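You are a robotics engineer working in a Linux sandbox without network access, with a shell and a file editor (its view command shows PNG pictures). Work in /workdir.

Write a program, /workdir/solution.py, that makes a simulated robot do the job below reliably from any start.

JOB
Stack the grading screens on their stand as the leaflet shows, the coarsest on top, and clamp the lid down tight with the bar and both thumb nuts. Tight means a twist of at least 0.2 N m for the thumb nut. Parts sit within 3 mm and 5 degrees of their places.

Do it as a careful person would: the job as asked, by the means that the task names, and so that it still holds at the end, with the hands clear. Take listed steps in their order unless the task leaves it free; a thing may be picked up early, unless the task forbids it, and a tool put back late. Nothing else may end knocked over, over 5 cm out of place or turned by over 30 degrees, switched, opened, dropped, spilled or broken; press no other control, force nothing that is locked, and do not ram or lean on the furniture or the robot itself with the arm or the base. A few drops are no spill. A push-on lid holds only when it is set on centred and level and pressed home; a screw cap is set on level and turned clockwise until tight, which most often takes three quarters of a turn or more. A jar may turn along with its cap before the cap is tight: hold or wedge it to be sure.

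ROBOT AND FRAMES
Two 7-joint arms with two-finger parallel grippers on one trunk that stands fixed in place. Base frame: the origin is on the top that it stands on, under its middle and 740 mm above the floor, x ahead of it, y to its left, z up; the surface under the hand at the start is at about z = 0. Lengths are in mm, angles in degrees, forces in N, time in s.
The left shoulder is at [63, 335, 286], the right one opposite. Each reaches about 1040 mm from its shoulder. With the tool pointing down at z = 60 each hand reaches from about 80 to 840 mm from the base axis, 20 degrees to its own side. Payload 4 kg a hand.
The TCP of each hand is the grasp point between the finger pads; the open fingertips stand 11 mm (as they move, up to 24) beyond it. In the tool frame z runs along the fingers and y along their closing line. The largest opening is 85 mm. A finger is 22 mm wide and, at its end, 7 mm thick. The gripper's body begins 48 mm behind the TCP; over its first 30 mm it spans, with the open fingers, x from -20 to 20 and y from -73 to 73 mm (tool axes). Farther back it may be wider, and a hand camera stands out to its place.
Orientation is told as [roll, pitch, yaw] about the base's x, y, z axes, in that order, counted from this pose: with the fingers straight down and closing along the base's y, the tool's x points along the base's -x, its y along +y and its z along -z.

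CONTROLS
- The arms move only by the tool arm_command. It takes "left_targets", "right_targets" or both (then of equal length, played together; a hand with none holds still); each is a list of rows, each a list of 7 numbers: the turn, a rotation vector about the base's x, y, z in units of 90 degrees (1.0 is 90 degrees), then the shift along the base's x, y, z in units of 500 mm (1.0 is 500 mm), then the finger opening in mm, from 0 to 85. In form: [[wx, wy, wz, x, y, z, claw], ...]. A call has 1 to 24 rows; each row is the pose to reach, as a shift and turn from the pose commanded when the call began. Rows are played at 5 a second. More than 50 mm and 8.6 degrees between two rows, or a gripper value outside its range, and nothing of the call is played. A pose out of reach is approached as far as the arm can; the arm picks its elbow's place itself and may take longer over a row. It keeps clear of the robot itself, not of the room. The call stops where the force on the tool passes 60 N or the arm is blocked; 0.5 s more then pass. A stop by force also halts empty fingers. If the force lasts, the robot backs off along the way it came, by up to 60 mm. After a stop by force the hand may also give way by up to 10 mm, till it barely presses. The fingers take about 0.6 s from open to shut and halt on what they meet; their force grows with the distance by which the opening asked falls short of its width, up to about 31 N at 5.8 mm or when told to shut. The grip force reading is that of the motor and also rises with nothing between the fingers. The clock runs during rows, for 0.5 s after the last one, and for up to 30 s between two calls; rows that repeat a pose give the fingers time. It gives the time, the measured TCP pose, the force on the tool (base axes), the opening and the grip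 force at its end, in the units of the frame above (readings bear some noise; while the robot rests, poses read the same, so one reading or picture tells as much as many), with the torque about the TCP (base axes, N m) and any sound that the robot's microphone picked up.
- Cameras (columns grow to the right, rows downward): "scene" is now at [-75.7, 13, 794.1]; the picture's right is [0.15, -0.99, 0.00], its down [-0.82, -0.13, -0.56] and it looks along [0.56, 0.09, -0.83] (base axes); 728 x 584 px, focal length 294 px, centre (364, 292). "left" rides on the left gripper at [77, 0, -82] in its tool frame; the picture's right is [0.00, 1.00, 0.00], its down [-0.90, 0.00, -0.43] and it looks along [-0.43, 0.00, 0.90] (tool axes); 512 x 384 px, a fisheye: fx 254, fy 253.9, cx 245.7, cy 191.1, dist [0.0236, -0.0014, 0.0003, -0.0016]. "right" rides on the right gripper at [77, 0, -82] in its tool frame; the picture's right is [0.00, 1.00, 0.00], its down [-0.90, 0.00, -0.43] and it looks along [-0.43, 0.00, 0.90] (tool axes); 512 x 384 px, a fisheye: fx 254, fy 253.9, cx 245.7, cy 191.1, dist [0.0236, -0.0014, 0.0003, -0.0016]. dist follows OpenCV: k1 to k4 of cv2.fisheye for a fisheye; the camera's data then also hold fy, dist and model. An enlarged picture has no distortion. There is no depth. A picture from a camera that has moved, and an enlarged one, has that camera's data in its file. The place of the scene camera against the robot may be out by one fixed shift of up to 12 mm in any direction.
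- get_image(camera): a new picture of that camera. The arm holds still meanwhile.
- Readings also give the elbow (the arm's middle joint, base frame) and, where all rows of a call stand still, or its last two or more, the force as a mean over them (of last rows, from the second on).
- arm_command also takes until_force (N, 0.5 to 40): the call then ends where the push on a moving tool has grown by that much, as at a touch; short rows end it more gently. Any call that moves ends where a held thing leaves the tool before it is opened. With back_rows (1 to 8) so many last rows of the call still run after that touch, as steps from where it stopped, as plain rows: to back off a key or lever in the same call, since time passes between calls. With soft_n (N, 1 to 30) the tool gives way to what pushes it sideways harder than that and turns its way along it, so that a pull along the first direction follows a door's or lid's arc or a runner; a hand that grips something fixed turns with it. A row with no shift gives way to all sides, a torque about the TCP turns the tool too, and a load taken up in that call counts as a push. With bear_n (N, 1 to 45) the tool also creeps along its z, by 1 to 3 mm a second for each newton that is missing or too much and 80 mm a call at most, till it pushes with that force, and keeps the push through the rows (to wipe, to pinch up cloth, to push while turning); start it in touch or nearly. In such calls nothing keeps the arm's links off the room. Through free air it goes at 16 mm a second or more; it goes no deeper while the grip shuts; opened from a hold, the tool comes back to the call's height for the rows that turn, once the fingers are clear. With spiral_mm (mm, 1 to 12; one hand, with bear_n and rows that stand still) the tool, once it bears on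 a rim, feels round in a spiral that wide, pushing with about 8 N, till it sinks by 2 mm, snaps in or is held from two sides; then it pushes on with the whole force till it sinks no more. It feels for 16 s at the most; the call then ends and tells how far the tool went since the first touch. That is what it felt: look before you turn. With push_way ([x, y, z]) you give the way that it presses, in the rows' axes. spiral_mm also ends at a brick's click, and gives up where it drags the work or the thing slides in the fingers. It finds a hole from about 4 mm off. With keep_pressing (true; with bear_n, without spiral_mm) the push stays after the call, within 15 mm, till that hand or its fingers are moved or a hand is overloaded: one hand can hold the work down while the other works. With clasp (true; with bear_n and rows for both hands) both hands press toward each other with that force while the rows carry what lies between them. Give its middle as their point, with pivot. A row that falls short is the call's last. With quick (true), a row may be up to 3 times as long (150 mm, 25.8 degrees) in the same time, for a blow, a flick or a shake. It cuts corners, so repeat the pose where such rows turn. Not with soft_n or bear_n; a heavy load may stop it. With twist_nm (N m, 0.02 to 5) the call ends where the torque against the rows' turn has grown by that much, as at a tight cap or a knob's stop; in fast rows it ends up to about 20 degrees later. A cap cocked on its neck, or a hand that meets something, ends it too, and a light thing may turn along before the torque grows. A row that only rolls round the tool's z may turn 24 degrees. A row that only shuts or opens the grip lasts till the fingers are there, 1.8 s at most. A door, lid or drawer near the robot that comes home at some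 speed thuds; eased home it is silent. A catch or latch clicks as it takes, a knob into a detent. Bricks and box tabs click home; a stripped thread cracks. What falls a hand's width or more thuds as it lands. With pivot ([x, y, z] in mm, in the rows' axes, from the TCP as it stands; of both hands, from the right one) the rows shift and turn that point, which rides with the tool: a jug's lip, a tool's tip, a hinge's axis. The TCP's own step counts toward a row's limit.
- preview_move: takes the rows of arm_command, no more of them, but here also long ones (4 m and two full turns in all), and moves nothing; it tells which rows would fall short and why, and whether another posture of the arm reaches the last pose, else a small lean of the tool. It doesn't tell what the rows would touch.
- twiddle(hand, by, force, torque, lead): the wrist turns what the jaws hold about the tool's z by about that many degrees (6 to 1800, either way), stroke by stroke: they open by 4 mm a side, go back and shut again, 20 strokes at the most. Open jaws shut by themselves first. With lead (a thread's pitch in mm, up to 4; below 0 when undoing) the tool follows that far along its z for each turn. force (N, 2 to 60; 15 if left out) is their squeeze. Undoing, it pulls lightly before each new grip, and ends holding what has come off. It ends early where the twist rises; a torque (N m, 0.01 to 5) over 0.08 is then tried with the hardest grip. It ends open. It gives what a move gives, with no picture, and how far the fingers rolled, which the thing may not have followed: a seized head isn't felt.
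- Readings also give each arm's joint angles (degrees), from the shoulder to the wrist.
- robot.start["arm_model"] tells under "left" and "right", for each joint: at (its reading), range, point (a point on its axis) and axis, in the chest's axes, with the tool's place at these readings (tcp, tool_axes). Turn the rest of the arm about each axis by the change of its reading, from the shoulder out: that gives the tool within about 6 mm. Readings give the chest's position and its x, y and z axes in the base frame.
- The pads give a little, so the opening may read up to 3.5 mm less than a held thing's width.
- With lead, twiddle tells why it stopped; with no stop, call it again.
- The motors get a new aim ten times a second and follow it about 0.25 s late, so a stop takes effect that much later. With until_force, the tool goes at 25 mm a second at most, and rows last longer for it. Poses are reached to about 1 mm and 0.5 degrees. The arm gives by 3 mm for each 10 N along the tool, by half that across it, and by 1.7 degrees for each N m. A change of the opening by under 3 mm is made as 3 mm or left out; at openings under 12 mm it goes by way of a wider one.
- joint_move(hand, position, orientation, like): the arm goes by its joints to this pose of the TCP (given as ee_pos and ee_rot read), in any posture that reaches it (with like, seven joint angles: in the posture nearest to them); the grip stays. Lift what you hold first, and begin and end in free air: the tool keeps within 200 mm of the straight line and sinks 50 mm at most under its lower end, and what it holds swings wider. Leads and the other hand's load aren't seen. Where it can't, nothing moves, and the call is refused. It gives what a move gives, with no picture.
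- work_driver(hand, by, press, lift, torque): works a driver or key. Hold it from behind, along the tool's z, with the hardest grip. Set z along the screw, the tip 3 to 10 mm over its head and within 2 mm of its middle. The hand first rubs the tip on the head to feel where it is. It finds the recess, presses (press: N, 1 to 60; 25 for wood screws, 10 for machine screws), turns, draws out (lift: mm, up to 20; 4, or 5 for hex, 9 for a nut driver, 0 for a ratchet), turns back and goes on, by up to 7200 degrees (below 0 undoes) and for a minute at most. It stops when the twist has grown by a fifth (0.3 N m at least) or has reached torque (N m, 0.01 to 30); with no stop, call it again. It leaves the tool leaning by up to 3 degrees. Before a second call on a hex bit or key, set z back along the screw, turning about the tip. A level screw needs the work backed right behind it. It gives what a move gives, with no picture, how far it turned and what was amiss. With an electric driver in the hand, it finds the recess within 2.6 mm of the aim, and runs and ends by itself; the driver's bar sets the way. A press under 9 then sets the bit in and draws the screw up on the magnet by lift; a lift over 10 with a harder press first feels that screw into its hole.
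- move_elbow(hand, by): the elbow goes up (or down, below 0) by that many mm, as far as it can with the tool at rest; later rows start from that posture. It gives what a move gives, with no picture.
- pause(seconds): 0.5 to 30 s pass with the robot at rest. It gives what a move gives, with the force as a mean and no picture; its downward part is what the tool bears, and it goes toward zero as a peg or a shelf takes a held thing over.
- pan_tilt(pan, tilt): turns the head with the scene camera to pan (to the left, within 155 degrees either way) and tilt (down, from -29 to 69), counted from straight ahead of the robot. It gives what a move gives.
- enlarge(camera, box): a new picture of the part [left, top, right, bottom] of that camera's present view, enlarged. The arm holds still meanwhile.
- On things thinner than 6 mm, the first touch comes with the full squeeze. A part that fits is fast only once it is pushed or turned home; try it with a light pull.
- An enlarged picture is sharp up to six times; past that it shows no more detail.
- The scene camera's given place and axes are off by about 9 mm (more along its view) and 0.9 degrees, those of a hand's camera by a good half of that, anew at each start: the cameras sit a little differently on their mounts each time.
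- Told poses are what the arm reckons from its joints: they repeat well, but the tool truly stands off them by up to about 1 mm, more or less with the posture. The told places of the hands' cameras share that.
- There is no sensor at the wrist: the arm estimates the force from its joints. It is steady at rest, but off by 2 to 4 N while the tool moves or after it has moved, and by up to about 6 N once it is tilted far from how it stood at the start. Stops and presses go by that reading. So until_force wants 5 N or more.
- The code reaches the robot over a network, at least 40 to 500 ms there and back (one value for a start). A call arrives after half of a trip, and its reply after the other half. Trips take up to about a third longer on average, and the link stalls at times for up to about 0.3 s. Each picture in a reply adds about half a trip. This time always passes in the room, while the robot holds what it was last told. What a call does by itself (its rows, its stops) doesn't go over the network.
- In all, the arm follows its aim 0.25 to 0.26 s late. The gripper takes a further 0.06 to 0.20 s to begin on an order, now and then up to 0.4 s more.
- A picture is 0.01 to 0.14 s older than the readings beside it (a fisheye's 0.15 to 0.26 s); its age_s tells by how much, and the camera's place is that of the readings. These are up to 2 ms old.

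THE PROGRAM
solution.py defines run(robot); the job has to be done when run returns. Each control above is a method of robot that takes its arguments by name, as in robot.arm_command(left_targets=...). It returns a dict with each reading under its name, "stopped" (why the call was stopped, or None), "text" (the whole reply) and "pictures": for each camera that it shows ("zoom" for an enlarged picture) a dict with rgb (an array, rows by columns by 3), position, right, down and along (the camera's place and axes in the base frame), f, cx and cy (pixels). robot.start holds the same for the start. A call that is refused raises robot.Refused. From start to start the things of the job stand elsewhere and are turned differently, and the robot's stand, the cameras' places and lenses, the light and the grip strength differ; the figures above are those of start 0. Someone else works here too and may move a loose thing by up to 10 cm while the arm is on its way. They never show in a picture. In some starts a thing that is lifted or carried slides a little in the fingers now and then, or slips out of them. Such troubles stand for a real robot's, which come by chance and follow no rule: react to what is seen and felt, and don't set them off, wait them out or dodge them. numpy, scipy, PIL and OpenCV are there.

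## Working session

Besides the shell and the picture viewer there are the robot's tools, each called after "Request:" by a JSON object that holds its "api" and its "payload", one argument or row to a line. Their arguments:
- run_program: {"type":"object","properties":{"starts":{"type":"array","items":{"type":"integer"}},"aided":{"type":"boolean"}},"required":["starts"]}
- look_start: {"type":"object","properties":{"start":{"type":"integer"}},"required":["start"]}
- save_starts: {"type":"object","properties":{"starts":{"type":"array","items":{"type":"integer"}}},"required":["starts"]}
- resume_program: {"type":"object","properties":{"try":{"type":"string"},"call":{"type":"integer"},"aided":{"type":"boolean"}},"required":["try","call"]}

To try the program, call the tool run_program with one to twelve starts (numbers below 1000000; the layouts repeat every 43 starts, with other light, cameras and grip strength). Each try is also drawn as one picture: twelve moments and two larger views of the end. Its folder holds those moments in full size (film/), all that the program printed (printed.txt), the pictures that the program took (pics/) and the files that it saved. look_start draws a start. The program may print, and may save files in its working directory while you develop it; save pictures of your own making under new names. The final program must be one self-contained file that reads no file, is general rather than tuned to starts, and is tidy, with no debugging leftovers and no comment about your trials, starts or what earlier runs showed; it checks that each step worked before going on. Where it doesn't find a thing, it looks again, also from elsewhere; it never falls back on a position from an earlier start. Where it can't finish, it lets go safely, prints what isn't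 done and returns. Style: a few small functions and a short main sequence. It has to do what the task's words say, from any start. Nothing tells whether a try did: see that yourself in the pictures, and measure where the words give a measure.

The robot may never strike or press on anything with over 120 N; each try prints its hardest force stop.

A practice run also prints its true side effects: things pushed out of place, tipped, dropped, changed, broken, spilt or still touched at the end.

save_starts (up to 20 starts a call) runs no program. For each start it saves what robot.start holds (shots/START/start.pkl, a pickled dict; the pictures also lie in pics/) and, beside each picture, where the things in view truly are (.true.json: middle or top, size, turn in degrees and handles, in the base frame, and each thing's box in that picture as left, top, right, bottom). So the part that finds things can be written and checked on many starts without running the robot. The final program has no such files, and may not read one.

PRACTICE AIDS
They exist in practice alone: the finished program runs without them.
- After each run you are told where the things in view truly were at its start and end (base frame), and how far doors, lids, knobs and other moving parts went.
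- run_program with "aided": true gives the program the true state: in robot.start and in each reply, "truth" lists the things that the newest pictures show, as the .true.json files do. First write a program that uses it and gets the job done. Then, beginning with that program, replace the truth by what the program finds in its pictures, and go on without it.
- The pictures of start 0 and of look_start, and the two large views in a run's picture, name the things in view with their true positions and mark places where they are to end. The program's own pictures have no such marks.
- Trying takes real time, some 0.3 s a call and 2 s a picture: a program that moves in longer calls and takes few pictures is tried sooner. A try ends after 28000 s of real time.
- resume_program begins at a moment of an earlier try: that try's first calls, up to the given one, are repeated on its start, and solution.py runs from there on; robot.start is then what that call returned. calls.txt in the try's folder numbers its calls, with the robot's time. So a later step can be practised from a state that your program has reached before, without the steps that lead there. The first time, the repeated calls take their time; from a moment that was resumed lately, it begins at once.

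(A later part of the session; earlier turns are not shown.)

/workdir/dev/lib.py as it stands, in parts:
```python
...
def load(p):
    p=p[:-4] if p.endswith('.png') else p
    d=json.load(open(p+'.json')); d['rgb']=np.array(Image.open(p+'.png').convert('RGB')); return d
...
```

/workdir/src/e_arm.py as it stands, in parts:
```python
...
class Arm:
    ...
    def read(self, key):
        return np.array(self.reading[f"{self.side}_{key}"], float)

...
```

Request:
{"api": "run_program", "payload": {
  "starts": [32,33,34,35,36,37,38,39,40,41,42],
  "aided": false
}}

```text
start 32: the program ran to its end; ended at 1231 s after 397 calls; force stops 0; side effects: none; picture: runs/038_start32/film.png
truly, at the start (base frame, mm): catch pan middle [451.0, -197.0, 16.0], turned -95.0 degrees; blue grading screen middle [216.0, 153.0, 16.0], turned -36.0 degrees; green grading screen middle [321.0, -362.0, 16.0], turned 134.0 degrees; yellow grading screen middle [447.0, 199.0, 16.0], turned -73.0 degrees; red grading screen middle [219.0, -161.0, 16.0], turned 6.0 degrees; screen lid middle [226.0, 338.0, 12.0], turned 71.0 degrees; clamp bar middle [455.0, 2.0, 7.0], turned -87.0 degrees; thumb nut middle [594.0, 270.0, 7.0], turned -121.0 degrees; thumb nut middle [480.0, -297.0, 7.0], turned -121.0 degrees; grading leaflet middle [640.0, -250.0, 133.0], turned -90.0 degrees
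truly, at the end (base frame, mm): catch pan middle [329.0, -10.0, 32.0], turned -90.0 degrees; blue grading screen middle [329.0, -10.0, 58.0], turned -90.0 degrees; green grading screen middle [328.0, -10.0, 84.0], turned -90.0 degrees; yellow grading screen middle [328.0, -10.0, 110.0], turned -90.0 degrees; red grading screen middle [328.0, -10.0, 136.0], turned -90.0 degrees; screen lid middle [346.0, -9.0, 158.0], turned 114.0 degrees; clamp bar middle [345.0, -10.0, 177.0], turned 90.0 degrees; thumb nut middle [346.0, -84.0, 191.0], turned 170.0 degrees; thumb nut middle [346.0, 64.0, 191.0], turned 21.0 degrees; grading leaflet middle [640.0, -250.0, 133.0], turned -90.0 degrees

start 33: the program ran to its end; ended at 1199 s after 416 calls; force stops 0; side effects: none; picture: runs/038_start33/film.png
truly, at the start (base frame, mm): catch pan middle [456.0, -201.0, 16.0], turned -91.0 degrees; blue grading screen middle [183.0, 150.0, 16.0], turned 105.0 degrees; green grading screen middle [235.0, -350.0, 16.0], turned -42.0 degrees; yellow grading screen middle [447.0, 156.0, 16.0], turned -99.0 degrees; red grading screen middle [205.0, -88.0, 16.0], turned -153.0 degrees; screen lid middle [339.0, 326.0, 12.0], turned -104.0 degrees; clamp bar middle [452.0, -23.0, 7.0], turned -84.0 degrees; thumb nut middle [565.0, 226.0, 7.0], turned 176.0 degrees; thumb nut middle [410.0, -295.0, 7.0], turned 44.0 degrees; grading leaflet middle [647.0, -243.0, 133.0], turned -91.0 degrees
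truly, at the end (base frame, mm): catch pan middle [329.0, -10.0, 32.0], turned -90.0 degrees; blue grading screen middle [328.0, -10.0, 58.0], turned -90.0 degrees; green grading screen middle [328.0, -10.0, 84.0], turned -90.0 degrees; yellow grading screen middle [329.0, -10.0, 110.0], turned -90.0 degrees; red grading screen middle [329.0, -10.0, 136.0], turned -90.0 degrees; screen lid middle [346.0, -10.0, 158.0], turned -179.0 degrees; clamp bar middle [346.0, -10.0, 177.0], turned -90.0 degrees; thumb nut middle [346.0, -84.0, 191.0], turned -146.0 degrees; thumb nut middle [346.0, 64.0, 191.0], turned 24.0 degrees; grading leaflet middle [647.0, -243.0, 133.0], turned -91.0 degrees

start 34: the program ran to its end; ended at 1462 s after 509 calls; force stops 0; side effects: none; picture: runs/038_start34/film.png
truly, at the start (base frame, mm): catch pan middle [460.0, -423.0, 16.0], turned 165.0 degrees; blue grading screen middle [202.0, -161.0, 16.0], turned -147.0 degrees; green grading screen middle [142.0, -526.0, 16.0], turned -101.0 degrees; yellow grading screen middle [434.0, -36.0, 16.0], turned 4.0 degrees; red grading screen middle [248.0, -379.0, 16.0], turned -86.0 degrees; screen lid middle [158.0, 31.0, 12.0], turned 59.0 degrees; clamp bar middle [479.0, 148.0, 7.0], turned 62.0 degrees; thumb nut middle [591.0, -147.0, 7.0], turned -167.0 degrees; thumb nut middle [445.0, -571.0, 7.0], turned -68.0 degrees; grading leaflet middle [648.0, -454.0, 133.0], turned -89.0 degrees
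truly, at the end (base frame, mm): catch pan middle [329.0, -210.0, 32.0], turned -90.0 degrees; blue grading screen middle [329.0, -210.0, 58.0], turned -90.0 degrees; green grading screen middle [329.0, -210.0, 84.0], turned -90.0 degrees; yellow grading screen middle [329.0, -210.0, 110.0], turned -90.0 degrees; red grading screen middle [329.0, -210.0, 136.0], turned -90.0 degrees; screen lid middle [345.0, -210.0, 158.0], turned 149.0 degrees; clamp bar middle [346.0, -210.0, 177.0], turned 89.0 degrees; thumb nut middle [346.0, -284.0, 191.0], turned 113.0 degrees; thumb nut middle [346.0, -136.0, 191.0], turned -158.0 degrees; grading leaflet middle [648.0, -454.0, 133.0], turned -89.0 degrees

start 35: the program ran to its end; ended at 1481 s after 411 calls; force stops 0; side effects: none; picture: runs/038_start35/film.png
truly, at the start (base frame, mm): catch pan middle [459.0, -195.0, 16.0], turned -90.0 degrees; blue grading screen middle [188.0, 47.0, 16.0], turned 136.0 degrees; green grading screen middle [306.0, -350.0, 16.0], turned -156.0 degrees; yellow grading screen middle [478.0, 251.0, 16.0], turned 48.0 degrees; red grading screen middle [260.0, -171.0, 16.0], turned -101.0 degrees; screen lid middle [213.0, 219.0, 12.0], turned 169.0 degrees; clamp bar middle [515.0, 64.0, 7.0], turned -114.0 degrees; thumb nut middle [257.0, 371.0, 7.0], turned 28.0 degrees; thumb nut middle [495.0, -308.0, 7.0], turned -105.0 degrees; grading leaflet middle [642.0, -260.0, 133.0], turned -91.0 degrees
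truly, at the end (base frame, mm): catch pan middle [328.0, -10.0, 32.0], turned -89.0 degrees; blue grading screen middle [328.0, -10.0, 58.0], turned -90.0 degrees; green grading screen middle [328.0, -10.0, 84.0], turned -90.0 degrees; yellow grading screen middle [328.0, -10.0, 110.0], turned -90.0 degrees; red grading screen middle [329.0, -10.0, 136.0], turned -90.0 degrees; screen lid middle [346.0, -10.0, 158.0], turned -86.0 degrees; clamp bar middle [345.0, -10.0, 177.0], turned 90.0 degrees; thumb nut middle [346.0, -84.0, 191.0], turned 100.0 degrees; thumb nut middle [346.0, 64.0, 191.0], turned 86.0 degrees; grading leaflet middle [642.0, -260.0, 133.0], turned -91.0 degrees

start 36: the program ran to its end; ended at 1137 s after 367 calls; force stops 0; side effects: none; picture: runs/038_start36/film.png
truly, at the start (base frame, mm): catch pan middle [720.0, -381.0, 16.0], turned -42.0 degrees; blue grading screen middle [389.0, -433.0, 16.0], turned 46.0 degrees; green grading screen middle [634.0, -724.0, 16.0], turned -164.0 degrees; yellow grading screen middle [500.0, -106.0, 16.0], turned -49.0 degrees; red grading screen middle [553.0, -534.0, 16.0], turned -97.0 degrees; screen lid middle [289.0, -261.0, 12.0], turned 10.0 degrees; clamp bar middle [655.0, -146.0, 7.0], turned -119.0 degrees; thumb nut middle [352.0, -69.0, 7.0], turned -124.0 degrees; thumb nut middle [769.0, -527.0, 7.0], turned 77.0 degrees
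truly, at the end (base frame, mm): catch pan middle [522.0, -341.0, 32.0], turned -45.0 degrees; blue grading screen middle [522.0, -341.0, 58.0], turned -45.0 degrees; green grading screen middle [522.0, -341.0, 84.0], turned -45.0 degrees; yellow grading screen middle [522.0, -341.0, 110.0], turned -45.0 degrees; red grading screen middle [522.0, -341.0, 136.0], turned -45.0 degrees; screen lid middle [533.0, -329.0, 158.0], turned -20.0 degrees; clamp bar middle [534.0, -328.0, 177.0], turned 135.0 degrees; thumb nut middle [587.0, -380.0, 191.0], turned -73.0 degrees; thumb nut middle [482.0, -276.0, 191.0], turned -111.0 degrees; grading leaflet middle [912.0, -290.0, 133.0], turned -45.0 degrees

start 37: the program ran to its end; ended at 1177 s after 375 calls; force stops 0; side effects: none; picture: runs/038_start37/film.png
truly, at the start (base frame, mm): catch pan middle [448.0, -161.0, 16.0], turned -89.0 degrees; blue grading screen middle [232.0, 241.0, 16.0], turned -67.0 degrees; green grading screen middle [235.0, -289.0, 16.0], turned 70.0 degrees; yellow grading screen middle [559.0, 252.0, 16.0], turned -65.0 degrees; red grading screen middle [259.0, -140.0, 16.0], turned -99.0 degrees; screen lid middle [455.0, 455.0, 12.0], turned -157.0 degrees; clamp bar middle [169.0, 49.0, 7.0], turned -59.0 degrees; thumb nut middle [514.0, 94.0, 7.0], turned 93.0 degrees; thumb nut middle [506.0, -302.0, 7.0], turned 145.0 degrees; grading leaflet middle [643.0, -175.0, 133.0], turned -89.0 degrees
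truly, at the end (base frame, mm): catch pan middle [328.0, 40.0, 32.0], turned -90.0 degrees; blue grading screen middle [328.0, 40.0, 58.0], turned -90.0 degrees; green grading screen middle [328.0, 40.0, 84.0], turned -90.0 degrees; yellow grading screen middle [329.0, 40.0, 110.0], turned -90.0 degrees; red grading screen middle [328.0, 40.0, 136.0], turned -90.0 degrees; screen lid middle [346.0, 41.0, 158.0], turned 173.0 degrees; clamp bar middle [346.0, 40.0, 177.0], turned -90.0 degrees; thumb nut middle [346.0, 114.0, 191.0], turned 88.0 degrees; thumb nut middle [346.0, -34.0, 191.0], turned -26.0 degrees; grading leaflet middle [643.0, -175.0, 133.0], turned -89.0 degrees; scrap tray middle [306.0, 540.0, 11.0], turned -90.0 degrees

start 38: the program ran to its end; ended at 1305 s after 416 calls; force stops 0; side effects: none; picture: runs/038_start38/film.png
truly, at the start (base frame, mm): catch pan middle [462.0, -307.0, 16.0], turned -90.0 degrees; blue grading screen middle [318.0, 109.0, 16.0], turned -90.0 degrees; green grading screen middle [212.0, -477.0, 16.0], turned -167.0 degrees; yellow grading screen middle [530.0, 85.0, 16.0], turned -21.0 degrees; red grading screen middle [172.0, -139.0, 16.0], turned 52.0 degrees; screen lid middle [126.0, 176.0, 12.0], turned -39.0 degrees; clamp bar middle [537.0, -68.0, 7.0], turned -162.0 degrees; thumb nut middle [563.0, 211.0, 7.0], turned 60.0 degrees; thumb nut middle [343.0, -421.0, 7.0], turned -76.0 degrees; grading leaflet middle [647.0, -351.0, 133.0], turned -90.0 degrees
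truly, at the end (base frame, mm): catch pan middle [329.0, -110.0, 32.0], turned -90.0 degrees; blue grading screen middle [329.0, -109.0, 58.0], turned -90.0 degrees; green grading screen middle [329.0, -109.0, 84.0], turned -90.0 degrees; yellow grading screen middle [328.0, -110.0, 110.0], turned -90.0 degrees; red grading screen middle [328.0, -110.0, 136.0], turned -90.0 degrees; screen lid middle [345.0, -109.0, 158.0], turned -9.0 degrees; clamp bar middle [346.0, -110.0, 177.0], turned 89.0 degrees; thumb nut middle [346.0, -184.0, 191.0], turned -23.0 degrees; thumb nut middle [346.0, -36.0, 191.0], turned 7.0 degrees; grading leaflet middle [647.0, -351.0, 133.0], turned -90.0 degrees

start 39: the program ran to its end; ended at 1250 s after 381 calls; force stops 0; side effects: none; picture: runs/038_start39/film.png
truly, at the start (base frame, mm): catch pan middle [395.0, -186.0, 16.0], turned -96.0 degrees; blue grading screen middle [208.0, 192.0, 16.0], turned -169.0 degrees; green grading screen middle [212.0, -284.0, 16.0], turned -52.0 degrees; yellow grading screen middle [608.0, 197.0, 16.0], turned 114.0 degrees; red grading screen middle [216.0, -116.0, 16.0], turned 92.0 degrees; screen lid middle [382.0, 333.0, 12.0], turned 102.0 degrees; clamp bar middle [459.0, 10.0, 7.0], turned -106.0 degrees; thumb nut middle [429.0, 185.0, 7.0], turned 107.0 degrees; thumb nut middle [351.0, -342.0, 7.0], turned -175.0 degrees; grading leaflet middle [640.0, -200.0, 133.0], turned -90.0 degrees
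truly, at the end (base frame, mm): catch pan middle [329.0, 40.0, 32.0], turned -90.0 degrees; blue grading screen middle [329.0, 40.0, 58.0], turned -90.0 degrees; green grading screen middle [329.0, 40.0, 84.0], turned -90.0 degrees; yellow grading screen middle [328.0, 40.0, 110.0], turned -90.0 degrees; red grading screen middle [328.0, 40.0, 136.0], turned -90.0 degrees; screen lid middle [346.0, 40.0, 158.0], turned 69.0 degrees; clamp bar middle [346.0, 40.0, 177.0], turned -90.0 degrees; thumb nut middle [346.0, 114.0, 191.0], turned -170.0 degrees; thumb nut middle [346.0, -34.0, 191.0], turned 177.0 degrees; grading leaflet middle [640.0, -200.0, 133.0], turned -90.0 degrees; scrap tray middle [306.0, 540.0, 11.0], turned -90.0 degrees

start 40: the program ran to its end; ended at 1080 s after 361 calls; force stops 0; side effects: none; picture: runs/038_start40/film.png
truly, at the start (base frame, mm): catch pan middle [749.0, -402.0, 16.0], turned -32.0 degrees; blue grading screen middle [318.0, -402.0, 16.0], turned 141.0 degrees; green grading screen middle [650.0, -683.0, 16.0], turned 43.0 degrees; yellow grading screen middle [507.0, -44.0, 16.0], turned 90.0 degrees; red grading screen middle [558.0, -512.0, 16.0], turned -99.0 degrees; screen lid middle [211.0, -156.0, 12.0], turned -47.0 degrees; clamp bar middle [599.0, -224.0, 7.0], turned -35.0 degrees; thumb nut middle [348.0, -161.0, 7.0], turned 50.0 degrees; thumb nut middle [666.0, -340.0, 7.0], turned -160.0 degrees
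truly, at the end (base frame, mm): catch pan middle [523.0, -340.0, 32.0], turned -45.0 degrees; blue grading screen middle [522.0, -341.0, 58.0], turned -45.0 degrees; green grading screen middle [522.0, -341.0, 84.0], turned -45.0 degrees; yellow grading screen middle [522.0, -341.0, 110.0], turned -45.0 degrees; red grading screen middle [522.0, -341.0, 136.0], turned -45.0 degrees; screen lid middle [534.0, -328.0, 158.0], turned -77.0 degrees; clamp bar middle [534.0, -329.0, 177.0], turned -45.0 degrees; thumb nut middle [587.0, -380.0, 191.0], turned 100.0 degrees; thumb nut middle [482.0, -276.0, 191.0], turned -112.0 degrees; grading leaflet middle [912.0, -290.0, 133.0], turned -45.0 degrees

start 41: the program ran to its end; ended at 1226 s after 384 calls; force stops 0; side effects: none; picture: runs/038_start41/film.png
truly, at the start (base frame, mm): catch pan middle [435.0, -190.0, 16.0], turned -79.0 degrees; blue grading screen middle [152.0, 115.0, 16.0], turned 18.0 degrees; green grading screen middle [369.0, -391.0, 16.0], turned 174.0 degrees; yellow grading screen middle [590.0, 161.0, 16.0], turned 18.0 degrees; red grading screen middle [175.0, -132.0, 16.0], turned 120.0 degrees; screen lid middle [377.0, 327.0, 12.0], turned 16.0 degrees; clamp bar middle [445.0, 76.0, 7.0], turned -90.0 degrees; thumb nut middle [394.0, 143.0, 7.0], turned 177.0 degrees; thumb nut middle [494.0, -348.0, 7.0], turned 153.0 degrees; grading leaflet middle [649.0, -234.0, 133.0], turned -90.0 degrees
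truly, at the end (base frame, mm): catch pan middle [329.0, -10.0, 32.0], turned -90.0 degrees; blue grading screen middle [329.0, -10.0, 58.0], turned -90.0 degrees; green grading screen middle [329.0, -10.0, 84.0], turned -90.0 degrees; yellow grading screen middle [328.0, -10.0, 110.0], turned -90.0 degrees; red grading screen middle [329.0, -10.0, 136.0], turned -90.0 degrees; screen lid middle [346.0, -10.0, 158.0], turned -14.0 degrees; clamp bar middle [345.0, -10.0, 177.0], turned 90.0 degrees; thumb nut middle [346.0, 64.0, 191.0], turned 170.0 degrees; thumb nut middle [346.0, -84.0, 191.0], turned -66.0 degrees; grading leaflet middle [649.0, -234.0, 133.0], turned -90.0 degrees; scrap tray middle [306.0, 490.0, 11.0], turned -90.0 degrees

start 42: the program ran to its end; ended at 1080 s after 351 calls; force stops 0; side effects: none; picture: runs/038_start42/film.png
truly, at the start (base frame, mm): catch pan middle [747.0, -392.0, 16.0], turned 55.0 degrees; blue grading screen middle [291.0, -420.0, 16.0], turned 56.0 degrees; green grading screen middle [533.0, -674.0, 16.0], turned -112.0 degrees; yellow grading screen middle [505.0, -28.0, 16.0], turned -16.0 degrees; red grading screen middle [607.0, -490.0, 16.0], turned -54.0 degrees; screen lid middle [291.0, -112.0, 12.0], turned 34.0 degrees; clamp bar middle [629.0, -237.0, 7.0], turned -39.0 degrees; thumb nut middle [459.0, -204.0, 7.0], turned 119.0 degrees; thumb nut middle [410.0, -357.0, 7.0], turned -17.0 degrees; worn ring burr middle [407.0, 223.0, 11.0], turned -45.0 degrees
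truly, at the end (base frame, mm): catch pan middle [522.0, -341.0, 32.0], turned -45.0 degrees; blue grading screen middle [522.0, -340.0, 58.0], turned -45.0 degrees; green grading screen middle [522.0, -341.0, 84.0], turned -45.0 degrees; yellow grading screen middle [522.0, -341.0, 110.0], turned -45.0 degrees; red grading screen middle [522.0, -341.0, 136.0], turned -45.0 degrees; screen lid middle [534.0, -328.0, 158.0], turned 4.0 degrees; clamp bar middle [534.0, -328.0, 177.0], turned -45.0 degrees; thumb nut middle [587.0, -380.0, 191.0], turned 98.0 degrees; thumb nut middle [482.0, -276.0, 191.0], turned -172.0 degrees; grading leaflet middle [888.0, -266.0, 133.0], turned -47.0 degrees
```

```bash
cd /workdir; cat > /tmp/regrip.py <<'E'
import glob,json,os,sys,numpy as np
for d in sorted(glob.glob('/workdir/runs/'+sys.argv[1]+'*')):
    C=[(int(l.split()[0]),float(l.split()[1]),l.split()[3]) for l in open(d+'/calls.txt')]
    pics=[p for p in sorted(glob.glob(d+'/pics/*.json')) if not os.path.basename(p).startswith('000')]
    I=[k for k,c in enumerate(C) if c[2]=='get_image']; out=[]; takes=0
    for k,p in zip(I,pics):
        seq=[]; j=k+1
        while j<len(C) and C[j][2]=='arm_command': seq.append(round(C[j][1]-C[j-1][1],1)); j+=1
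        z=json.load(open(p))['position'][2]
        if k>45 or z<230:
            if z<240 and len(seq)>=4 and 3.3<seq[1]<5.2 and seq[2]>1.0:
                takes+=1
                if len(seq)>4: out.append((os.path.basename(p)[:-5],seq))
    print(os.path.basename(d),'takes',takes,out, 'printed:',repr(open(d+'/printed.txt').read()[:60]))
E
python /tmp/regrip.py 036 | cut -c1-230; echo; python /tmp/regrip.py 038
```

```text
036_start63 takes 6 [] printed: '[183 t396] MISHAP lid: the lid slipped out of the fingers\n[1'
036_start64 takes 11 [] printed: ''
036_start65 takes 12 [('287_left', [1.9, 3.8, 1.4, 1.6, 1.6, 1.5]), ('358_left', [2.0, 3.8, 1.4, 1.5, 1.4, 1.0, 1.3])] printed: '[250 t546] MISHAP nut: the fingers missed the nut\n[256 t553]'
036_start66 takes 12 [('139_right', [2.1, 3.8, 1.5, 1.6, 1.4, 2.4])] printed: '[116 t266] MISHAP green screen: the fingers missed the green'
036_start67 takes 13 [('147_right', [1.8, 3.8, 1.3, 1.8, 1.4]), ('156_right', [1.6, 3.9, 1.3, 1.2, 1.4, 0.9])] printed: '[124 t296] MISHAP green screen: the green screen slipped out'
036_start68 takes 9 [] printed: ''
036_start69 takes 9 [] printed: ''
036_start70 takes 10 [] printed: ''
036_start71 takes 10 [] printed: ''
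036_start72 takes 10 [] printed: ''
036_start73 takes 11 [('098_right', [1.7, 3.8, 1.4, 1.5, 1.4, 1.0, 1.9])] printed: '[81 t208] MISHAP blue screen: the blue screen slipped out of'
036_start74 takes 10 [] printed: ''

038_start32 takes 10 [] printed: ''
038_start33 takes 11 [('162_left', [1.7, 3.8, 1.4, 1.7, 1.4, 2.1])] printed: ''
038_start34 takes 20 [('105_left', [2.2, 4.0, 1.6, 1.5, 1.9, 1.9]), ('263_right', [2.4, 4.0, 2.1, 1.6, 1.8, 1.2, 1.4]), ('274_right', [2.4, 4.0, 2.1, 1.7, 1.8, 1.0, 1.7]), ('333_right', [1.9, 4.0, 1.6, 2.0, 1.6, 1.0, 1.2]), ('396_right', [2.2, 4.0, 1.6, 1.5, 1.6, 1.2, 1.3]), ('449_right', [2.1, 4.0, 2.6, 1.8, 1.4])] printed: ''
038_start35 takes 11 [('203_right', [2.8, 3.9, 1.7, 1.3, 1.5, 2.3])] printed: ''
038_start36 takes 11 [] printed: ''
038_start37 takes 9 [] printed: ''
038_start38 takes 12 [] printed: ''
038_start39 takes 10 [] printed: ''
038_start40 takes 11 [('032_right', [1.8, 3.7, 1.4, 1.2, 1.6, 2.5])] printed: ''
038_start41 takes 10 [] printed: ''
038_start42 takes 9 [] printed: ''
```

View /workdir/runs/038_start36/film.png

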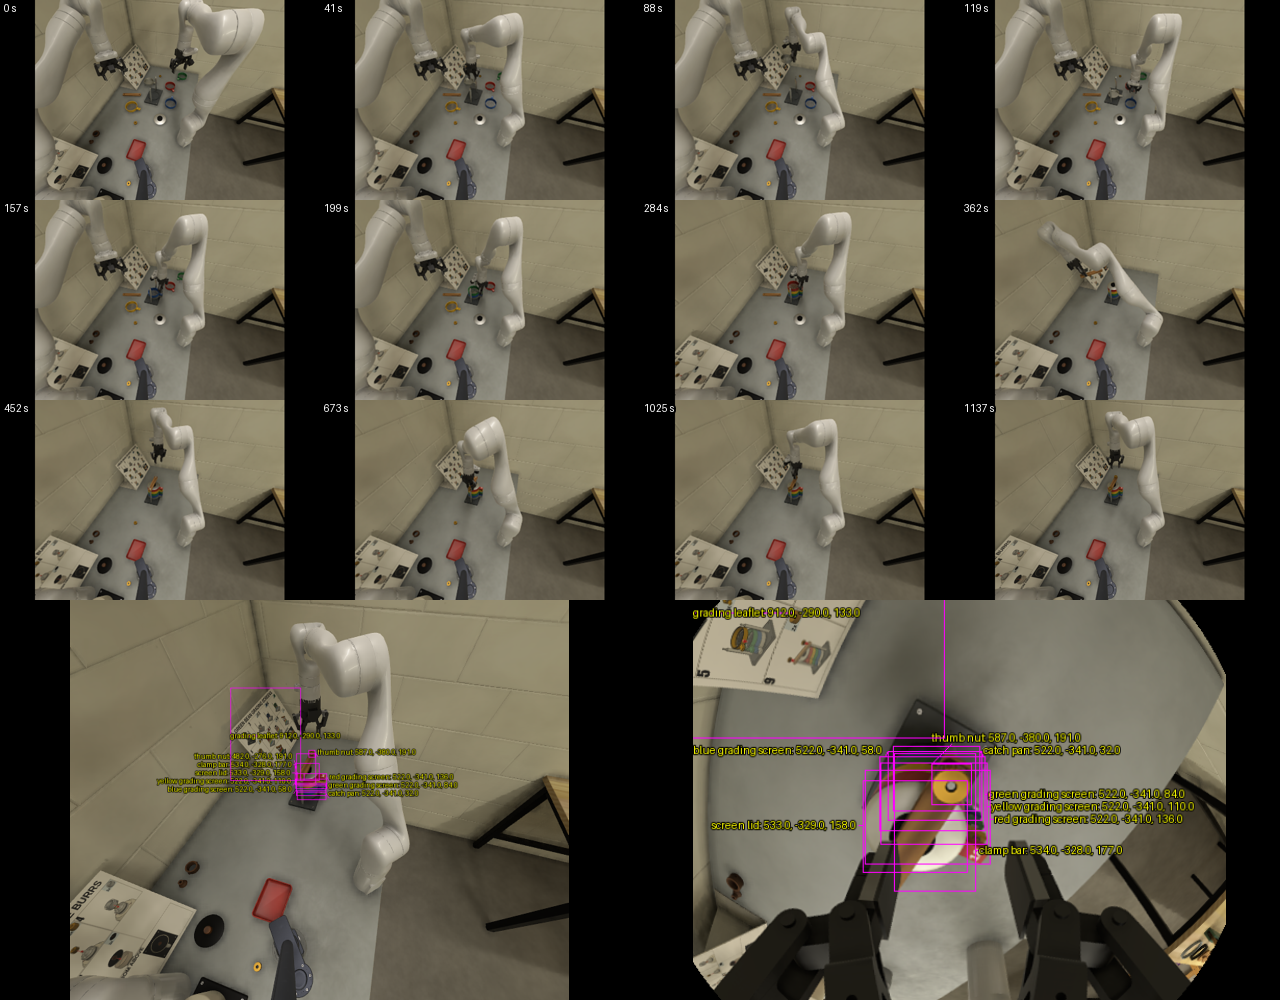

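```bash
cd /workdir; python - <<'E'
from PIL import Image, ImageDraw
import glob,os
rows=[(33,162,3),(35,203,3),(40,32,3),(34,105,3),(34,263,6),(34,333,3),(34,396,9)]
ims=[]
for s,n,c in rows:
    fs=[f for f in sorted(glob.glob(f'runs/038_start{s}/pics/*.png')) if int(os.path.basename(f)[:3])>=n][:c]
    for f in fs:
        i=Image.open(f).convert('RGB').resize((256,192)); ImageDraw.Draw(i).text((2,2),f'{s} '+os.path.basename(f)[:-4],fill=(255,0,0)); ims.append(i)
M=Image.new('RGB',(256*6,192*((len(ims)+5)//6)))
for k,i in enumerate(ims): M.paste(i,((k%6)*256,(k//6)*192))
M.save('/tmp/m4.png')
E
```

```text
(no output)
```

View /tmp/m4.png

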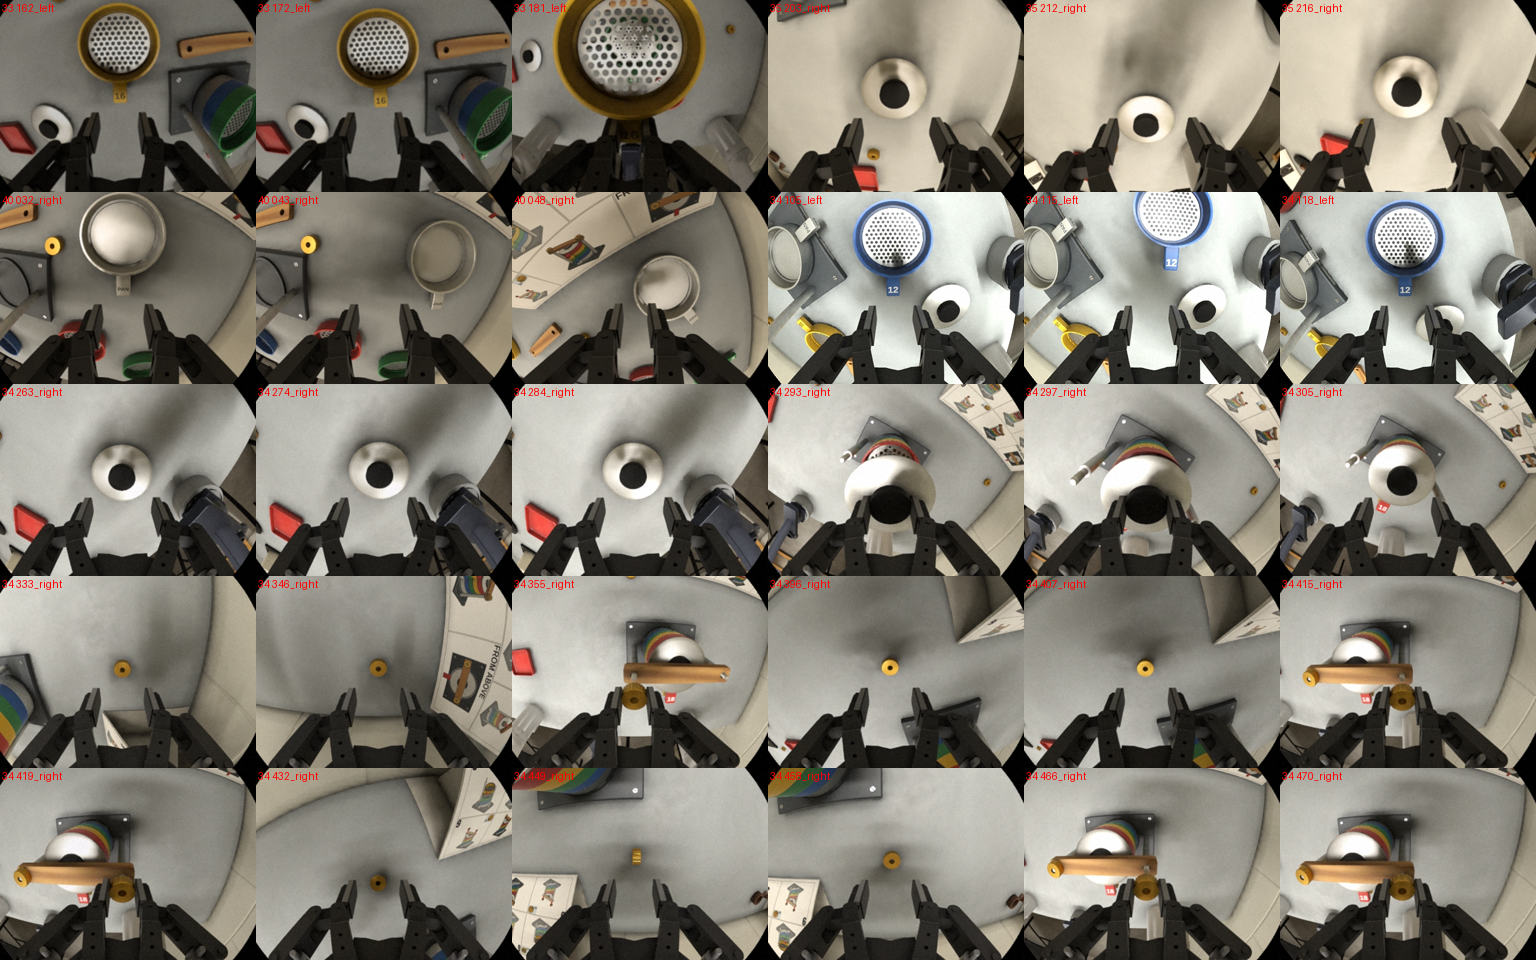

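```bash
cd /workdir; md5sum solution.py runs/038_start42/solution.py; grep -nE "open\(|pickle|truth|TODO|debug" solution.py; grep -n "^def run" -A16 solution.py
```

```text
fd9951b7ffb3da525b65776c15c6d766  solution.py
fd9951b7ffb3da525b65776c15c6d766  runs/038_start42/solution.py
1279:def run(robot):
1280-    job, left = Job(robot), [name for name, _ in STEPS] + ["tightening"]
1281-    try:
1282-        job.survey()
1283-        for arm in job.arms * 2:
1284-            if arm.stand is None:
1285-                job.calibrate(arm)
1286-        for name, seat in STEPS:
1287-            job.mount(name, seat)
1288-            left.pop(0)
1289-        job.clamp()
1290-    except Mishap as mishap:
1291-        print(f"Not done: {', '.join(left)}, because {mishap}.")
1292-    job.withdraw()
```

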